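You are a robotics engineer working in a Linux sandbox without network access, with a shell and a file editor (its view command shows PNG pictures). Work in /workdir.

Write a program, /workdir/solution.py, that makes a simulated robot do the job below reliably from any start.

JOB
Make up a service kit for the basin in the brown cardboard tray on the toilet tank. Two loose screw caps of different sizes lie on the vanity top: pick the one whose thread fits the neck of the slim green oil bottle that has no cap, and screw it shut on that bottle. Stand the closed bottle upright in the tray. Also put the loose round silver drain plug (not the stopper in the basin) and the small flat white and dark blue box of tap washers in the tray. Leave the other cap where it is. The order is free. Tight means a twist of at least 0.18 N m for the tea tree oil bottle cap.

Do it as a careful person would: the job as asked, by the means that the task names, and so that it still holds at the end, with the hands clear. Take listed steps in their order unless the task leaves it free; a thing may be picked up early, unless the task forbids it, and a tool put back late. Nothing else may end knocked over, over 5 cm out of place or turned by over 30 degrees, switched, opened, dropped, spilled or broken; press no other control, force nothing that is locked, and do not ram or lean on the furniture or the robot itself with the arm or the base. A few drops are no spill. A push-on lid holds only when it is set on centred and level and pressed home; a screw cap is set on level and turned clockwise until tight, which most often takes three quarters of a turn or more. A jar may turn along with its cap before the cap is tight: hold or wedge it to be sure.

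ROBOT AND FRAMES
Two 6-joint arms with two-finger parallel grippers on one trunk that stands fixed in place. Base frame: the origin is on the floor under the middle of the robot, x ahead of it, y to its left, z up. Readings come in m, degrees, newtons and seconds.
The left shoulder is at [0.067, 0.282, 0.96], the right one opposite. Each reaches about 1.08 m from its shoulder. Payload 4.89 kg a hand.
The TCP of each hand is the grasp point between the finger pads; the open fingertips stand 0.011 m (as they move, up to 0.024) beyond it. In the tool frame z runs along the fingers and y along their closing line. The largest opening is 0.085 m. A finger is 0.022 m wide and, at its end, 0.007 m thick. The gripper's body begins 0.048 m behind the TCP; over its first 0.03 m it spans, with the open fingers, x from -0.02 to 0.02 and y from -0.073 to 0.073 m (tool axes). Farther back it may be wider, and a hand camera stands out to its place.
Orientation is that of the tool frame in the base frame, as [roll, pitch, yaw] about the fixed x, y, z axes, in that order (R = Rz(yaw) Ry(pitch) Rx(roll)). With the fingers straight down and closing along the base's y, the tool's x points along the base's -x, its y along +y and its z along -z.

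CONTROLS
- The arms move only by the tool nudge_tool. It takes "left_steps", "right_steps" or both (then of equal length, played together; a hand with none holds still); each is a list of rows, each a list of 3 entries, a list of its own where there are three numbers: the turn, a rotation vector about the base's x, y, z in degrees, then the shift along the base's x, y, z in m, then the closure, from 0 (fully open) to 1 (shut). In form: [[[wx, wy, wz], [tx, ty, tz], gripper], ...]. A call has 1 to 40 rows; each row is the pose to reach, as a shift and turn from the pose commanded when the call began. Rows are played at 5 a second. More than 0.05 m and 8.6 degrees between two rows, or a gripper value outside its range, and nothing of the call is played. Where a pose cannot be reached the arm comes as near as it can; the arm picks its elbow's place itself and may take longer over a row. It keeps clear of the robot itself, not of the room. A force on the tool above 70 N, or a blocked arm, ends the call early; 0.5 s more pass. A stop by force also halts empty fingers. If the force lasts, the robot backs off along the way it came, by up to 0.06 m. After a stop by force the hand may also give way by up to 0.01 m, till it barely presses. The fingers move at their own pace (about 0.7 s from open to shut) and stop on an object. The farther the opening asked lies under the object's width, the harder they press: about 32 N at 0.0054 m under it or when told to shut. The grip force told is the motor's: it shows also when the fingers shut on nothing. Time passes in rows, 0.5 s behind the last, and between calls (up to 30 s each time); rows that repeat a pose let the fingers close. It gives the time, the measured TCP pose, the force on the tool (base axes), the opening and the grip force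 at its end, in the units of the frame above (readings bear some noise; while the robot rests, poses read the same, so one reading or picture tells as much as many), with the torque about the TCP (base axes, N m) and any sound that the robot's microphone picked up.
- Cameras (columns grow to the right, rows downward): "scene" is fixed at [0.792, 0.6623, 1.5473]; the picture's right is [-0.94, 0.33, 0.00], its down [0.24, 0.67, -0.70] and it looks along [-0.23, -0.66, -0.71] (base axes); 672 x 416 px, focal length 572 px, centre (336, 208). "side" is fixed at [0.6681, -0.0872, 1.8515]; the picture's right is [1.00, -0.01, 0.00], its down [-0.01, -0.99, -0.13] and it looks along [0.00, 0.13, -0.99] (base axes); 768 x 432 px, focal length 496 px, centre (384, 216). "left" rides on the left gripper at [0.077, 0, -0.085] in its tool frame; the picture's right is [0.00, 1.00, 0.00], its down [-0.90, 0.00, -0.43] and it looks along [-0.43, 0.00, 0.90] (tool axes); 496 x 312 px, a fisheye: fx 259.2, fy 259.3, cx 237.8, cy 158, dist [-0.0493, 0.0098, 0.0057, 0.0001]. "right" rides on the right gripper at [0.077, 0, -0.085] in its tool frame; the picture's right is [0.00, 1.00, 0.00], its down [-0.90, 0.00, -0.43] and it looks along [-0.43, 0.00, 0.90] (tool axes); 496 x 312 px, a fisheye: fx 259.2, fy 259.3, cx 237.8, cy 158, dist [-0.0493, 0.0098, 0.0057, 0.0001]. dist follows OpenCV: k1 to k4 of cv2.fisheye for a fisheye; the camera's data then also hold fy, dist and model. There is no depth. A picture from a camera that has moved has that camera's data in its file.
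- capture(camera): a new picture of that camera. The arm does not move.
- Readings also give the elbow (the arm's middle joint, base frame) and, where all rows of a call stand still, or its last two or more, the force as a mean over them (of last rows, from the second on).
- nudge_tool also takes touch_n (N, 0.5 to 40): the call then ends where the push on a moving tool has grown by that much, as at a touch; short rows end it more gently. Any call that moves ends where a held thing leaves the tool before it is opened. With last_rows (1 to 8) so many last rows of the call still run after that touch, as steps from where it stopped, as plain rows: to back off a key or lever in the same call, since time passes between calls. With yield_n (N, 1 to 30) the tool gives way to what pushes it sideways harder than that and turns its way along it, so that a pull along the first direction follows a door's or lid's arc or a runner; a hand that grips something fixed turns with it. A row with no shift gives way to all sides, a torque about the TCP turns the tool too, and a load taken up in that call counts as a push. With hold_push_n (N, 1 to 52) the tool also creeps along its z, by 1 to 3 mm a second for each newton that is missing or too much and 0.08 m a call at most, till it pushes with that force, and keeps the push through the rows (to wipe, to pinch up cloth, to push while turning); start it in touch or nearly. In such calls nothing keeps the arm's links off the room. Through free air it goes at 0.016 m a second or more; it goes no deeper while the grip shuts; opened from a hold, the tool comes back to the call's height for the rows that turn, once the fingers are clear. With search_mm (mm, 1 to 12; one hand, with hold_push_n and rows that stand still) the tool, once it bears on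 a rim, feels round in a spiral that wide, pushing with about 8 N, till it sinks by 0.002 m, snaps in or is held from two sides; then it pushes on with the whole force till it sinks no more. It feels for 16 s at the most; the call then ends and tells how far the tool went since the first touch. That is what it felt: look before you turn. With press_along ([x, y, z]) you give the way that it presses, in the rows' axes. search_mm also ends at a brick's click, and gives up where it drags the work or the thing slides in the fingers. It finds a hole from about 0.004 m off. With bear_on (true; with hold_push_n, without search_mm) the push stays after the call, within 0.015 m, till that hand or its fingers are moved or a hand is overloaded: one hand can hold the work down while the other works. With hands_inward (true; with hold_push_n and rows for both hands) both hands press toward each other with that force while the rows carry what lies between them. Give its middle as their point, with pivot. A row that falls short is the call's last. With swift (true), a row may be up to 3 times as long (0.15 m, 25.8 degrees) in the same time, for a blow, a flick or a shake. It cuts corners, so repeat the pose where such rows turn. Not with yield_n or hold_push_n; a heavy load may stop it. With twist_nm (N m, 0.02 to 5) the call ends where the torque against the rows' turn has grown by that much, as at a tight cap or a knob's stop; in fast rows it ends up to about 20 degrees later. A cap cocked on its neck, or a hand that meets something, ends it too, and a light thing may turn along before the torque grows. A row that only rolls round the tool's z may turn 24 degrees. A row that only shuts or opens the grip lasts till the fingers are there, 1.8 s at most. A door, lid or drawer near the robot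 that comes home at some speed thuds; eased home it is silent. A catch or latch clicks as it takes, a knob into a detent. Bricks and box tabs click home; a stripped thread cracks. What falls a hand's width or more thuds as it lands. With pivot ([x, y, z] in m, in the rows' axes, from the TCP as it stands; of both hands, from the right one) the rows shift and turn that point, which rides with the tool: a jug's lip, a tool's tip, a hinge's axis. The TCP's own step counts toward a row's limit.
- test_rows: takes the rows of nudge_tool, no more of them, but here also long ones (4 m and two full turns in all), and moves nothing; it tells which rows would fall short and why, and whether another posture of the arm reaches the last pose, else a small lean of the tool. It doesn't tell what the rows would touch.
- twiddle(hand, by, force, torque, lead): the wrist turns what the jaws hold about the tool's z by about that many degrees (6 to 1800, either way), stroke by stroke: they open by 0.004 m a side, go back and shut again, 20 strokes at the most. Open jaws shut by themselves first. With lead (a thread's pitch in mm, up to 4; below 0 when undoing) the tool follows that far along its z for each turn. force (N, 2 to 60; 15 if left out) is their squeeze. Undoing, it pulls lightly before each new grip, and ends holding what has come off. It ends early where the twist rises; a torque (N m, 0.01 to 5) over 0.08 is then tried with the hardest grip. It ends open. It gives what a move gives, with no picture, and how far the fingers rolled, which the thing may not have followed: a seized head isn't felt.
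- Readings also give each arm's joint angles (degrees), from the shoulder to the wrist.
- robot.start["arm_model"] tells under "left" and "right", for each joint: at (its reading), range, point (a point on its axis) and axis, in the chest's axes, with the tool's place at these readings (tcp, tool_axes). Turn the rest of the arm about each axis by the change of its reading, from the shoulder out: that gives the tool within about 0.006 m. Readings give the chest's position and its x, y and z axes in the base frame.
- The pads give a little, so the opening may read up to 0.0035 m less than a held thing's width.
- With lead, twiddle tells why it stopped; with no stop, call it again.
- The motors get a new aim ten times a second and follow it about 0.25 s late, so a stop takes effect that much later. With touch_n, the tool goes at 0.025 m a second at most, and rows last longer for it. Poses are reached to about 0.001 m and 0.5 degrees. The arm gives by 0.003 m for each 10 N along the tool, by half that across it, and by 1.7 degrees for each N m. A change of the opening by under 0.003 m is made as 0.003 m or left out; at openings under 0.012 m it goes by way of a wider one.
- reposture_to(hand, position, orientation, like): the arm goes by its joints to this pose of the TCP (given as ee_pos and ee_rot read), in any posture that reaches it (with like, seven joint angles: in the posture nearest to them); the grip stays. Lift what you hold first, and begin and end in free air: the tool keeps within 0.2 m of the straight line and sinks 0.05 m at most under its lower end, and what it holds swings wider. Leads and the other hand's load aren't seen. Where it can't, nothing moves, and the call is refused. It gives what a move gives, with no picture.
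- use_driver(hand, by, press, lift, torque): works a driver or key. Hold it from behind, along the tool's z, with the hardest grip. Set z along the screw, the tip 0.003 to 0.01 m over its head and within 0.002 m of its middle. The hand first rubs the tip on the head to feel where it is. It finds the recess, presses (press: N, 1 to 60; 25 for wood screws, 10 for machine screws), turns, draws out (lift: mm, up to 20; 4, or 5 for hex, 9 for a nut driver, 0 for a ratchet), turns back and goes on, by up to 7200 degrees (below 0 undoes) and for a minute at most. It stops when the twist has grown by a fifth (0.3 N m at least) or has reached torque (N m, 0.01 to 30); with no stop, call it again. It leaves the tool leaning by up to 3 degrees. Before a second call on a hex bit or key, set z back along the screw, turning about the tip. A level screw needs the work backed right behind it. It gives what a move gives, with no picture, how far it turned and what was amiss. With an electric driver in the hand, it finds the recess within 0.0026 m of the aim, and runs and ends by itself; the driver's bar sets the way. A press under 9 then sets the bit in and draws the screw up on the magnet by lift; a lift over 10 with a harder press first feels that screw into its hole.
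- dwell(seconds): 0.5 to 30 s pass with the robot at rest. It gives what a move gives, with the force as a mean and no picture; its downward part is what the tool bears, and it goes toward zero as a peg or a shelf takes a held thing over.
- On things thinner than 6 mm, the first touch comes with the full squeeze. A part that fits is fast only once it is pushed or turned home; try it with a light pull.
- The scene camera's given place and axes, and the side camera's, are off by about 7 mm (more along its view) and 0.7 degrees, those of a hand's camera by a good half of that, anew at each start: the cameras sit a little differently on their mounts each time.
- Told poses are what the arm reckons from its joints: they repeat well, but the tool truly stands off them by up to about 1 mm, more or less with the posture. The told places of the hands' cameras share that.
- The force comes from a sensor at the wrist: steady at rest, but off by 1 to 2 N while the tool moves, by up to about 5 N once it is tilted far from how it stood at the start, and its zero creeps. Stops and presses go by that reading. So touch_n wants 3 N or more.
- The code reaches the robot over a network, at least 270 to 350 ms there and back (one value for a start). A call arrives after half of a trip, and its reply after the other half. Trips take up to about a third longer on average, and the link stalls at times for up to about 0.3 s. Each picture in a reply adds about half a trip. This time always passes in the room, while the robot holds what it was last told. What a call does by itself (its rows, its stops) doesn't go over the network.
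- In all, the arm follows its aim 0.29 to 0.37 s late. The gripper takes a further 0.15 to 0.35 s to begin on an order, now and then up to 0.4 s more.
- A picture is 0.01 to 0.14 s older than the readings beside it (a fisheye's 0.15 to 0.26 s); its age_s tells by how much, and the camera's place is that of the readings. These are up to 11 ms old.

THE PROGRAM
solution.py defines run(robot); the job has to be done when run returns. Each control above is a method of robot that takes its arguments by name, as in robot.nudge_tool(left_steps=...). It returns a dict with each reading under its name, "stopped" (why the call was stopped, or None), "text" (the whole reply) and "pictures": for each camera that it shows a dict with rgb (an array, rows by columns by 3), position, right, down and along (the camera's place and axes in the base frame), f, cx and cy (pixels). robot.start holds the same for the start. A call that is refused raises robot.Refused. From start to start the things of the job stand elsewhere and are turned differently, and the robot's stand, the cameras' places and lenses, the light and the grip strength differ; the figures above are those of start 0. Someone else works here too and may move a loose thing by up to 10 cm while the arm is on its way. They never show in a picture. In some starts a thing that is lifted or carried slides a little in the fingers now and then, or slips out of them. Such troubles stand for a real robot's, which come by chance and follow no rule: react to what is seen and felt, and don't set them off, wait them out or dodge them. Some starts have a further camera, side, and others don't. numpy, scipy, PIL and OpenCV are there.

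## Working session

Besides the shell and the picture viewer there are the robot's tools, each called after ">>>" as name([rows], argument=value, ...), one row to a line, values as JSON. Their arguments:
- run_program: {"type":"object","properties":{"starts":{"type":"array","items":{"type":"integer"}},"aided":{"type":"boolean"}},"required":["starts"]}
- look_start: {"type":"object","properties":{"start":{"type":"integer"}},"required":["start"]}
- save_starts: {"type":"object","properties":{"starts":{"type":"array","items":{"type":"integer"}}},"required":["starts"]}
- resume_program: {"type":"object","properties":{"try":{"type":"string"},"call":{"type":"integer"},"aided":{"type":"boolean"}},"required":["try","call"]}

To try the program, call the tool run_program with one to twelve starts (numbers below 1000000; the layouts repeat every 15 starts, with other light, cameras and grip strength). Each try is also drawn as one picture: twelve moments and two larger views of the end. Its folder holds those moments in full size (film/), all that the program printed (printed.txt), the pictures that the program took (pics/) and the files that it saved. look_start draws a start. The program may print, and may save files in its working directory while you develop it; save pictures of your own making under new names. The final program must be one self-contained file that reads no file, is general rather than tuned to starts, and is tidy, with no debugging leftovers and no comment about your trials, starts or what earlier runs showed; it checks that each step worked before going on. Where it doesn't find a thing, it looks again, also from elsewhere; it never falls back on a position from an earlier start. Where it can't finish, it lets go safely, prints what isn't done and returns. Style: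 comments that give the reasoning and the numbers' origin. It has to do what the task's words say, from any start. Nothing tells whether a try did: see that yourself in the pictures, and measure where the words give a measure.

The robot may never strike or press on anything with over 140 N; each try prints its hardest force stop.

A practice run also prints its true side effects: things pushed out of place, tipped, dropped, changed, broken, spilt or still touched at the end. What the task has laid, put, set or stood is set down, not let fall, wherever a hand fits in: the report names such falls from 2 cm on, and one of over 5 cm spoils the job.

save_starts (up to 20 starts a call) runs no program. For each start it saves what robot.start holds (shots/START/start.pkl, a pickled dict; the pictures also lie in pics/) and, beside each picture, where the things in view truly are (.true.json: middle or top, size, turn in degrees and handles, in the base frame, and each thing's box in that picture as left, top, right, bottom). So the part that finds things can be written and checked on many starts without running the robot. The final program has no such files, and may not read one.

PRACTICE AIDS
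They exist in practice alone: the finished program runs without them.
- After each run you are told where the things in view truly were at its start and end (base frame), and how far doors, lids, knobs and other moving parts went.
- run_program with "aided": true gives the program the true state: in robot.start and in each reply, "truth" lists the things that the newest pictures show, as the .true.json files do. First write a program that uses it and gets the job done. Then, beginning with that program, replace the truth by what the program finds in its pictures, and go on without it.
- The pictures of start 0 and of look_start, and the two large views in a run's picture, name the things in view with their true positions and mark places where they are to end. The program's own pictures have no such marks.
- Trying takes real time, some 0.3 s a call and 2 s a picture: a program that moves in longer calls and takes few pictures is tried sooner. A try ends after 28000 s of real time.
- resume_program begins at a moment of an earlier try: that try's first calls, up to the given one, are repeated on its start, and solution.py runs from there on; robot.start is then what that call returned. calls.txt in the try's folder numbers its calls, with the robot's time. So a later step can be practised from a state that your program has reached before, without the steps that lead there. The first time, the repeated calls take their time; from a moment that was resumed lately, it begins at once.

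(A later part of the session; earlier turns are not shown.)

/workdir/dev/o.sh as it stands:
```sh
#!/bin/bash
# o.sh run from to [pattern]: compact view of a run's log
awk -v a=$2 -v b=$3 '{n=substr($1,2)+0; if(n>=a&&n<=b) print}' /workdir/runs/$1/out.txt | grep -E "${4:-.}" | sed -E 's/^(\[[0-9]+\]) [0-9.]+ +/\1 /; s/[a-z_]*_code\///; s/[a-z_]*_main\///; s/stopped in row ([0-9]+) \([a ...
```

>>> run_program(starts=[4,12,7,13], aided=true)

```text
start 4: the program ran to its end; ended at 334 s after 186 calls; force stops 0; side effects: none; picture: runs/023_start4/film.png
truly, at the start (base frame, m): tea tree oil bottle middle [0.508, 0.13, 0.794], turned -90.0 degrees; plug middle [0.636, 0.107, 0.793], turned -164.0 degrees; bulb tray top [0.875, -0.25, 0.723], turned -90.0 degrees; tap washer box middle [0.765, 0.13, 0.792], turned -90.0 degrees; mouthwash bottle cap middle [0.46, 0.19, 0.79], turned -90.0 degrees; nail remover bottle cap middle [0.856, 0.131, 0.906], turned -90.0 degrees; soap dispenser pump middle [0.919, 0.308, 0.925], slid to -0.0 (shut 0.0, open 0.014); body mist can cap middle [0.926, 0.205, 1.011], turned -110.0 degrees; body mist can button middle [0.926, 0.205, 1.011], slid to -0.0 (shut 0.0, open 0.003); face wash tube middle [0.863, 0.192, 0.869], turned -98.0 degrees; serum bottle cap middle [0.887, 0.128, 0.947], turned -90.0 degrees; body mist can cap middle [0.928, 0.162, 1.006], turned -110.0 degrees; body mist can button middle [0.928, 0.162, 1.009], slid to -0.0 (shut 0.0, open 0.003); tea tree oil bottle cap middle [0.48, 0.1, 0.79], turned -90.0 degrees; basin cold tap middle [0.882, 0.422, 0.847], turned to 0.0 degrees (shut 0.0, open 80.0); nail remover bottle middle [0.856, 0.131, 0.847], turned -90.0 degrees
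truly, at the end (base frame, m): tea tree oil bottle middle [0.858, -0.255, 0.796], turned 40.0 degrees; plug middle [0.877, -0.335, 0.737], turned 167.0 degrees; bulb tray top [0.875, -0.25, 0.723], turned -90.0 degrees; tap washer box middle [0.878, -0.17, 0.736], turned -90.0 degrees; mouthwash bottle cap middle [0.456, 0.192, 0.79], turned -91.0 degrees; tea tree oil bottle cap middle [0.858, -0.255, 0.864], turned -121.0 degrees; basin stopper middle [0.675, 0.49, 0.66], slid to 0.0 (shut 0.0, open 0.01); argan oil bottle cap middle [0.866, 0.042, 0.941], turned -90.0 degrees; basin cold tap middle [0.882, 0.422, 0.847], turned to 0.0 degrees (shut 0.0, open 80.0); toiletry caddy middle [0.615, 0.834, 0.852], turned -93.0 degrees; right tip-out tray middle [0.457, 0.289, 0.649], turned to -0.0 degrees (shut 0.0, open 42.0); basin hot tap middle [0.882, 0.558, 0.847], turned to 0.0 degrees (shut 0.0, open 80.0); pop-up drain rod middle [0.908, 0.49, 0.864], slid to -0.0 (shut 0.0, open 0.03)
truly, parts that move: soap dispenser pump slides from 0 (shut) to 14 (open) mm: -0 at the start, -0 to -0 on the way, -0 at the end; body mist can button slides from 0 (shut) to 3 (open) mm: -0 at the start, -0 to -0 on the way, -0 at the end; basin cold tap turns from 0 (shut) to 80 (open) degrees: 0 at the start, 0 to 0 on the way, 0 at the end; basin stopper slides from 0 (shut) to 10 (open) mm: 0 at the start, 0 to 0 on the way, 0 at the end; basin hot tap turns from 0 (shut) to 80 (open) degrees: 0 at the start, 0 to 0 on the way, 0 at the end; right tip-out tray turns from 0 (shut) to 42 (open) degrees: -0 at the start, -0 to -0 on the way, -0 at the end; pop-up drain rod slides from 0 (shut) to 30 (open) mm: -0 at the start, -0 to -0 on the way, -0 at the end; flush lever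 turns from 0 (shut) to 35 (open) degrees: -0 at the start, -0 to -0 on the way, -0 at the end
[70] Setback: the bottle slipped out.
[90] Setback: the bottle slipped out.
[186] The plug is in the tray.
[186] The closed bottle is in the tray.
[186] The box is in the tray.

start 12: the program ran to its end; ended at 275 s after 157 calls; force stops 0; side effects: none; picture: runs/023_start12/film.png
truly, at the start (base frame, m): tea tree oil bottle middle [0.458, 0.23, 0.794], turned -90.0 degrees; plug middle [0.605, 0.22, 0.793], turned -137.0 degrees; bulb tray top [0.825, -0.15, 0.723], turned -90.0 degrees; tap washer box middle [0.715, 0.23, 0.792], turned -90.0 degrees; body mist can cap middle [0.876, 0.305, 1.011], turned -110.0 degrees; body mist can button middle [0.876, 0.305, 1.011], slid to -0.0 (shut 0.0, open 0.003); nail remover bottle cap middle [0.806, 0.231, 0.906], turned -90.0 degrees; serum bottle cap middle [0.837, 0.228, 0.947], turned -90.0 degrees; body mist can cap middle [0.878, 0.262, 1.006], turned -110.0 degrees; body mist can button middle [0.878, 0.262, 1.009], slid to -0.0 (shut 0.0, open 0.003); face wash tube middle [0.813, 0.292, 0.869], turned -98.0 degrees; soap dispenser pump middle [0.869, 0.408, 0.925], slid to -0.0 (shut 0.0, open 0.014); hair oil bottle cap middle [0.883, 0.21, 0.999], turned -105.0 degrees; argan oil bottle cap middle [0.816, 0.142, 0.941], turned -90.0 degrees; nail remover bottle middle [0.806, 0.231, 0.847], turned -90.0 degrees; body mist can middle [0.876, 0.305, 0.893], turned -110.0 degrees
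truly, at the end (base frame, m): tea tree oil bottle middle [0.806, -0.157, 0.796], turned 174.0 degrees; plug middle [0.827, -0.236, 0.737], turned -178.0 degrees; bulb tray top [0.825, -0.15, 0.723], turned -90.0 degrees; tap washer box middle [0.828, -0.07, 0.736], turned -90.0 degrees; mouthwash bottle cap middle [0.41, 0.29, 0.79], turned -90.0 degrees; tea tree oil bottle cap middle [0.806, -0.157, 0.864], turned -118.0 degrees; basin cold tap middle [0.832, 0.522, 0.847], turned to 0.0 degrees (shut 0.0, open 80.0); soap dispenser pump middle [0.869, 0.408, 0.925], slid to -0.0 (shut 0.0, open 0.014); face wash tube middle [0.813, 0.292, 0.869], turned -98.0 degrees; body mist can cap middle [0.876, 0.305, 1.011], turned -110.0 degrees; nail remover bottle cap middle [0.806, 0.231, 0.906], turned -90.0 degrees; body mist can button middle [0.876, 0.305, 1.011], slid to -0.0 (shut 0.0, open 0.003); right tip-out tray middle [0.407, 0.389, 0.649], turned to -0.0 degrees (shut 0.0, open 42.0); pop-up drain rod middle [0.858, 0.59, 0.864], slid to -0.0 (shut 0.0, open 0.03); serum bottle cap middle [0.837, 0.228, 0.947], turned -90.0 degrees; basin stopper middle [0.625, 0.59, 0.66], slid to 0.0 (shut 0.0, open 0.01)
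truly, parts that move: body mist can button slides from 0 (shut) to 3 (open) mm: -0 at the start, -0 to -0 on the way, -0 at the end; soap dispenser pump slides from 0 (shut) to 14 (open) mm: -0 at the start, -0 to -0 on the way, -0 at the end; basin cold tap turns from 0 (shut) to 80 (open) degrees: 0 at the start, 0 to 0 on the way, 0 at the end; pop-up drain rod slides from 0 (shut) to 30 (open) mm: -0 at the start, -0 to -0 on the way, -0 at the end; flush lever turns from 0 (shut) to 35 (open) degrees: -0 at the start, -0 to -0 on the way, -0 at the end; face wash tube flip lid turns from 0 (shut) to 150 (open) degrees: -0 at the start, -0 to -0 on the way, -0 at the end; basin stopper slides from 0 (shut) to 10 (open) mm: 0 at the start, 0 to 0 on the way, 0 at the end; basin hot tap turns from 0 (shut) to 80 (open) degrees: 0 at the start, 0 to 0 on the way, 0 at the end
[157] The plug is in the tray.
[157] The closed bottle is in the tray.
[157] The box is in the tray.

start 7: the program ran to its end; ended at 277 s after 151 calls; force stops 0; side effects: none; picture: runs/023_start7/film.png
truly, at the start (base frame, m): tea tree oil bottle middle [0.508, 0.18, 0.794], turned -90.0 degrees; plug middle [0.577, 0.253, 0.793], turned -75.0 degrees; bulb tray top [0.875, -0.2, 0.723], turned -90.0 degrees; tap washer box middle [0.765, 0.18, 0.792], turned -90.0 degrees; mouthwash bottle cap middle [0.46, 0.24, 0.79], turned -90.0 degrees; tea tree oil bottle cap middle [0.48, 0.15, 0.79], turned -90.0 degrees; nail remover bottle cap middle [0.856, 0.181, 0.906], turned -90.0 degrees; face wash tube middle [0.863, 0.242, 0.869], turned -98.0 degrees; soap dispenser pump middle [0.919, 0.358, 0.925], slid to -0.0 (shut 0.0, open 0.014); serum bottle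 cap middle [0.887, 0.178, 0.947], turned -90.0 degrees; nail remover bottle middle [0.856, 0.181, 0.847], turned -90.0 degrees; body mist can button middle [0.926, 0.255, 1.011], slid to -0.0 (shut 0.0, open 0.003); body mist can cap middle [0.926, 0.255, 1.011], turned -110.0 degrees; basin cold tap middle [0.882, 0.472, 0.847], turned to 0.0 degrees (shut 0.0, open 80.0); body mist can middle [0.926, 0.255, 0.893], turned -110.0 degrees; serum bottle middle [0.887, 0.178, 0.87], turned -90.0 degrees
truly, at the end (base frame, m): tea tree oil bottle middle [0.856, -0.209, 0.796], turned -177.0 degrees; plug middle [0.875, -0.29, 0.737], turned -113.0 degrees; bulb tray top [0.875, -0.2, 0.723], turned -90.0 degrees; tap washer box middle [0.875, -0.125, 0.736], turned -90.0 degrees; mouthwash bottle cap middle [0.46, 0.24, 0.79], turned -90.0 degrees; tea tree oil bottle cap middle [0.856, -0.209, 0.864], turned -121.0 degrees; eye wash bottle cap middle [0.605, 0.836, 0.961], turned -90.0 degrees; lotion bottle cap middle [0.543, 0.854, 0.965], turned 125.0 degrees; toothbrush middle [0.465, 0.837, 0.874], turned -166.0 degrees; hair oil bottle cap middle [0.588, 0.869, 0.963], turned -90.0 degrees; right tip-out tray middle [0.457, 0.339, 0.649], turned to -0.0 degrees (shut 0.0, open 42.0); eye wash bottle middle [0.605, 0.836, 0.875], turned -90.0 degrees; lotion bottle middle [0.543, 0.854, 0.877], turned 125.0 degrees; basin cold tap middle [0.882, 0.472, 0.847], turned to 0.0 degrees (shut 0.0, open 80.0); basin stopper middle [0.675, 0.54, 0.66], slid to 0.0 (shut 0.0, open 0.01); deodorant stick cap middle [0.493, 0.892, 0.939], turned -40.0 degrees
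truly, parts that move: soap dispenser pump slides from 0 (shut) to 14 (open) mm: -0 at the start, -0 to -0 on the way, -0 at the end; body mist can button slides from 0 (shut) to 3 (open) mm: -0 at the start, -0 to -0 on the way, -0 at the end; basin cold tap turns from 0 (shut) to 80 (open) degrees: 0 at the start, 0 to 0 on the way, 0 at the end; right tip-out tray turns from 0 (shut) to 42 (open) degrees: -0 at the start, -0 to -0 on the way, -0 at the end; basin stopper slides from 0 (shut) to 10 (open) mm: 0 at the start, 0 to 0 on the way, 0 at the end; flush lever turns from 0 (shut) to 35 (open) degrees: -0 at the start, -0 to -0 on the way, -0 at the end; face wash tube flip lid turns from 0 (shut) to 150 (open) degrees: -0 at the start, -0 to -0 on the way, -0 at the end
[151] The plug is in the tray.
[151] The closed bottle is in the tray.
[151] The box is in the tray.

start 13: the program ran to its end; ended at 275 s after 152 calls; force stops 0; side effects: none; picture: runs/023_start13/film.png
truly, at the start (base frame, m): tea tree oil bottle middle [0.508, 0.18, 0.794], turned -90.0 degrees; plug middle [0.639, 0.16, 0.793], turned -63.0 degrees; bulb tray top [0.875, -0.2, 0.723], turned -90.0 degrees; tap washer box middle [0.748, 0.227, 0.792], turned -65.0 degrees; mouthwash bottle cap middle [0.46, 0.24, 0.79], turned -90.0 degrees; tea tree oil bottle cap middle [0.48, 0.15, 0.79], turned -90.0 degrees; nail remover bottle cap middle [0.856, 0.181, 0.906], turned -90.0 degrees; serum bottle cap middle [0.887, 0.178, 0.947], turned -90.0 degrees; bulb tray middle [0.875, -0.2, 0.737], turned -90.0 degrees; body mist can cap middle [0.926, 0.255, 1.011], turned -110.0 degrees; body mist can button middle [0.926, 0.255, 1.011], slid to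 -0.0 (shut 0.0, open 0.003); argan oil bottle cap middle [0.866, 0.092, 0.941], turned -90.0 degrees; body mist can cap middle [0.928, 0.212, 1.006], turned -110.0 degrees; body mist can button middle [0.928, 0.212, 1.009], slid to -0.0 (shut 0.0, open 0.003); face wash tube middle [0.863, 0.242, 0.869], turned -98.0 degrees; nail remover bottle middle [0.856, 0.181, 0.847], turned -90.0 degrees
truly, at the end (base frame, m): tea tree oil bottle middle [0.857, -0.207, 0.796], turned -174.0 degrees; plug middle [0.876, -0.288, 0.737], turned -100.0 degrees; bulb tray top [0.875, -0.2, 0.723], turned -90.0 degrees; tap washer box middle [0.877, -0.12, 0.736], turned -90.0 degrees; mouthwash bottle cap middle [0.46, 0.24, 0.79], turned -90.0 degrees; tea tree oil bottle cap middle [0.857, -0.207, 0.864], turned -120.0 degrees; right tip-out tray middle [0.457, 0.339, 0.649], turned to -0.0 degrees (shut 0.0, open 42.0); basin cold tap middle [0.882, 0.472, 0.847], turned to 0.0 degrees (shut 0.0, open 80.0); basin stopper middle [0.675, 0.54, 0.66], slid to 0.0 (shut 0.0, open 0.01)
truly, parts that move: body mist can button slides from 0 (shut) to 3 (open) mm: -0 at the start, -0 to -0 on the way, -0 at the end; flush lever turns from 0 (shut) to 35 (open) degrees: -0 at the start, -0 to -0 on the way, -0 at the end; right tip-out tray turns from 0 (shut) to 42 (open) degrees: -0 at the start, -0 to -0 on the way, -0 at the end; basin cold tap turns from 0 (shut) to 80 (open) degrees: 0 at the start, 0 to 0 on the way, 0 at the end; basin stopper slides from 0 (shut) to 10 (open) mm: 0 at the start, 0 to 0 on the way, 0 at the end; face wash tube flip lid turns from 0 (shut) to 150 (open) degrees: -0 at the start, -0 to -0 on the way, -0 at the end
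[152] The plug is in the tray.
[152] The closed bottle is in the tray.
[152] The box is in the tray.
```

View /workdir/runs/023_start4/film.png

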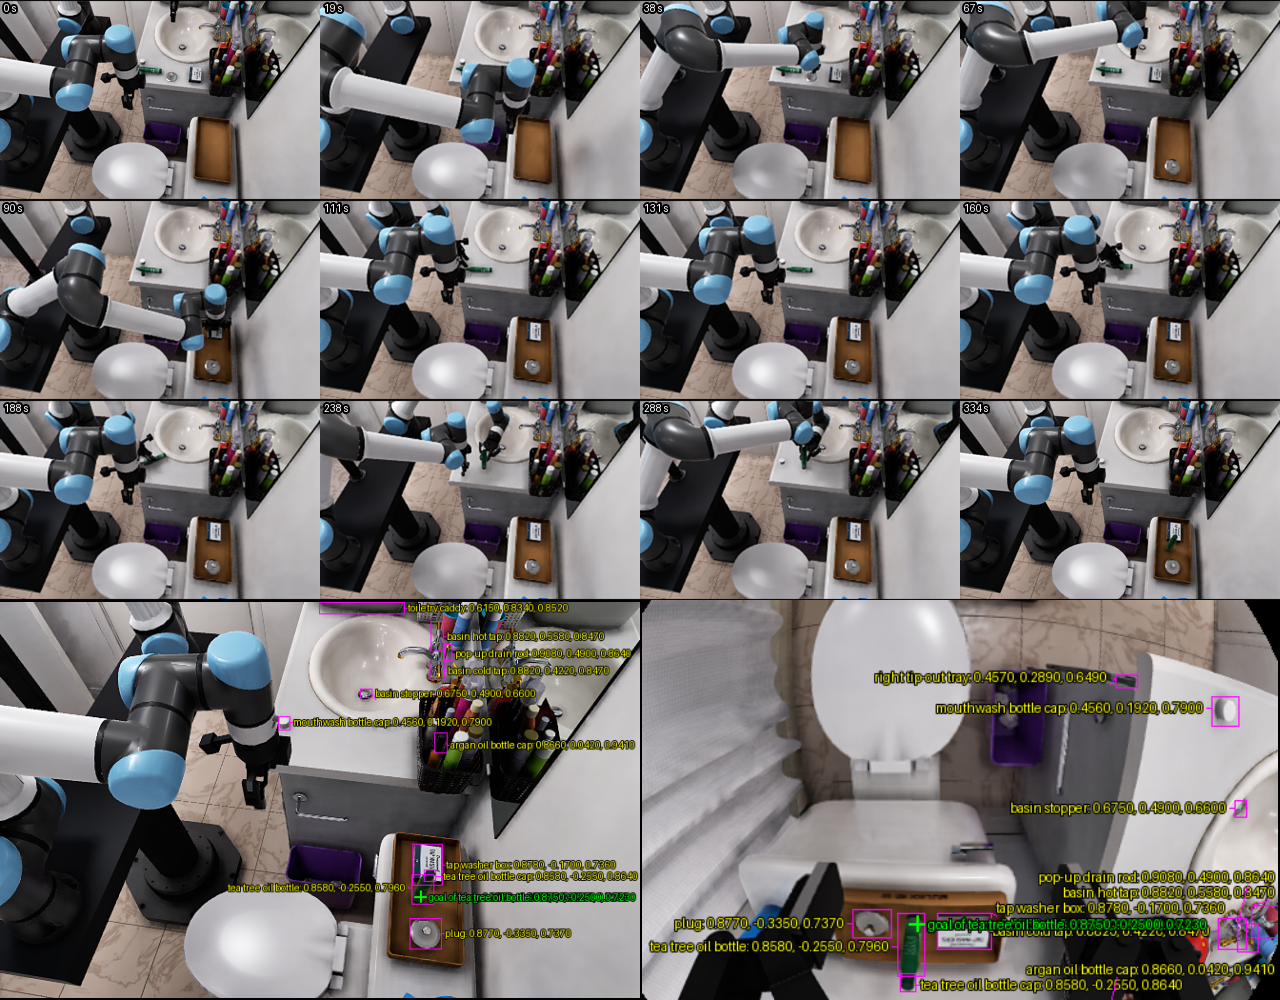

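```bash
cd /workdir; W=190 dev/o.sh 023_start4 64 112 'spot lying bottle|PRINT|held| l .*(lift|stand_bottle n)|test' | head -30; for r in runs/023*; do grep " twist " $r/out.txt | awk '{printf "%s ",$4}'; echo; done
```

```text
[65] spot lying bottle: lying bottle [0.5671,0.1398,0.78] -175 q[0.81,0.98] err[2.1,0.8]
[70] l hold_bottle/stand_bottle/lift n4  p[0.5706,0.1404,0.8374] r[-180.0,-40.0,5.1] w0.0 F[0.8,-0.1,1.1] Tz0.0 j-158.0 STOP4 the held thing left the tool
[70] PRINT Setback: the bottle slipped out.
[76] spot lying bottle: lying bottle [0.5679,0.1416,0.78] -176 q[0.82,1.0] err[1.9,1.6]
[83] spot lying bottle: lying bottle [0.5675,0.1405,0.78] -176 q[0.79,1.0] err[1.5,0.5]
[88] l hold_bottle/stand_bottle/lift n4  p[0.5708,0.1405,0.8366] r[-179.9,-40.0,4.3] w0.0273 F[0.9,0.7,-0.2] Tz-0.07 j-158.9 
[90] l hold_bottle/stand_bottle n30  p[0.5744,0.1543,0.8369] r[-180.0,-40.3,67.0] w0.0 F[0.1,0.8,0.1] Tz-0.04 j-81.6 STOP10 the held thing left the tool
[90] PRINT Setback: the bottle slipped out.
[95] spot lying bottle: lying bottle [0.5276,0.214,0.78] -139 q[0.88,1.0] err[2.6,3.0]
[101] spot lying bottle: lying bottle [0.5269,0.2121,0.78] -139 q[0.83,0.97] err[1.9,1.1]
[106] l hold_bottle/stand_bottle/lift n4  p[0.5295,0.2143,0.8373] r[179.7,-39.7,41.2] w0.0279 F[0.7,1.1,0.0] Tz-0.06 j-120.7 
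[108] l hold_bottle/stand_bottle n30  p[0.5699,0.1704,0.8637] r[180.0,29.1,179.7] w0.0279 F[0.9,0.1,-0.1] Tz-0.02 j13.5 
[109] l hold_bottle/stand_bottle n3  p[0.57,0.1691,0.8611] r[-179.9,50.0,179.6] w0.0279 F[1.2,-0.1,0.9] Tz0.01 j11.8 
[110] held bottle q1.00 mid[-11.1,-0.0,3.1] was[-11.5,-0.0,8.3] swing0.1 true mid[-12.1,0.0,6.8] tilt0
0.020 -0.143 0.170 0.203 0.227 0.257 0.253 0.297 
0.017 -0.160 0.213 0.220 0.270 0.277 
-0.007 -0.167 0.197 0.207 0.257 
-0.003 -0.137 0.170 0.207 0.240 0.273 
```

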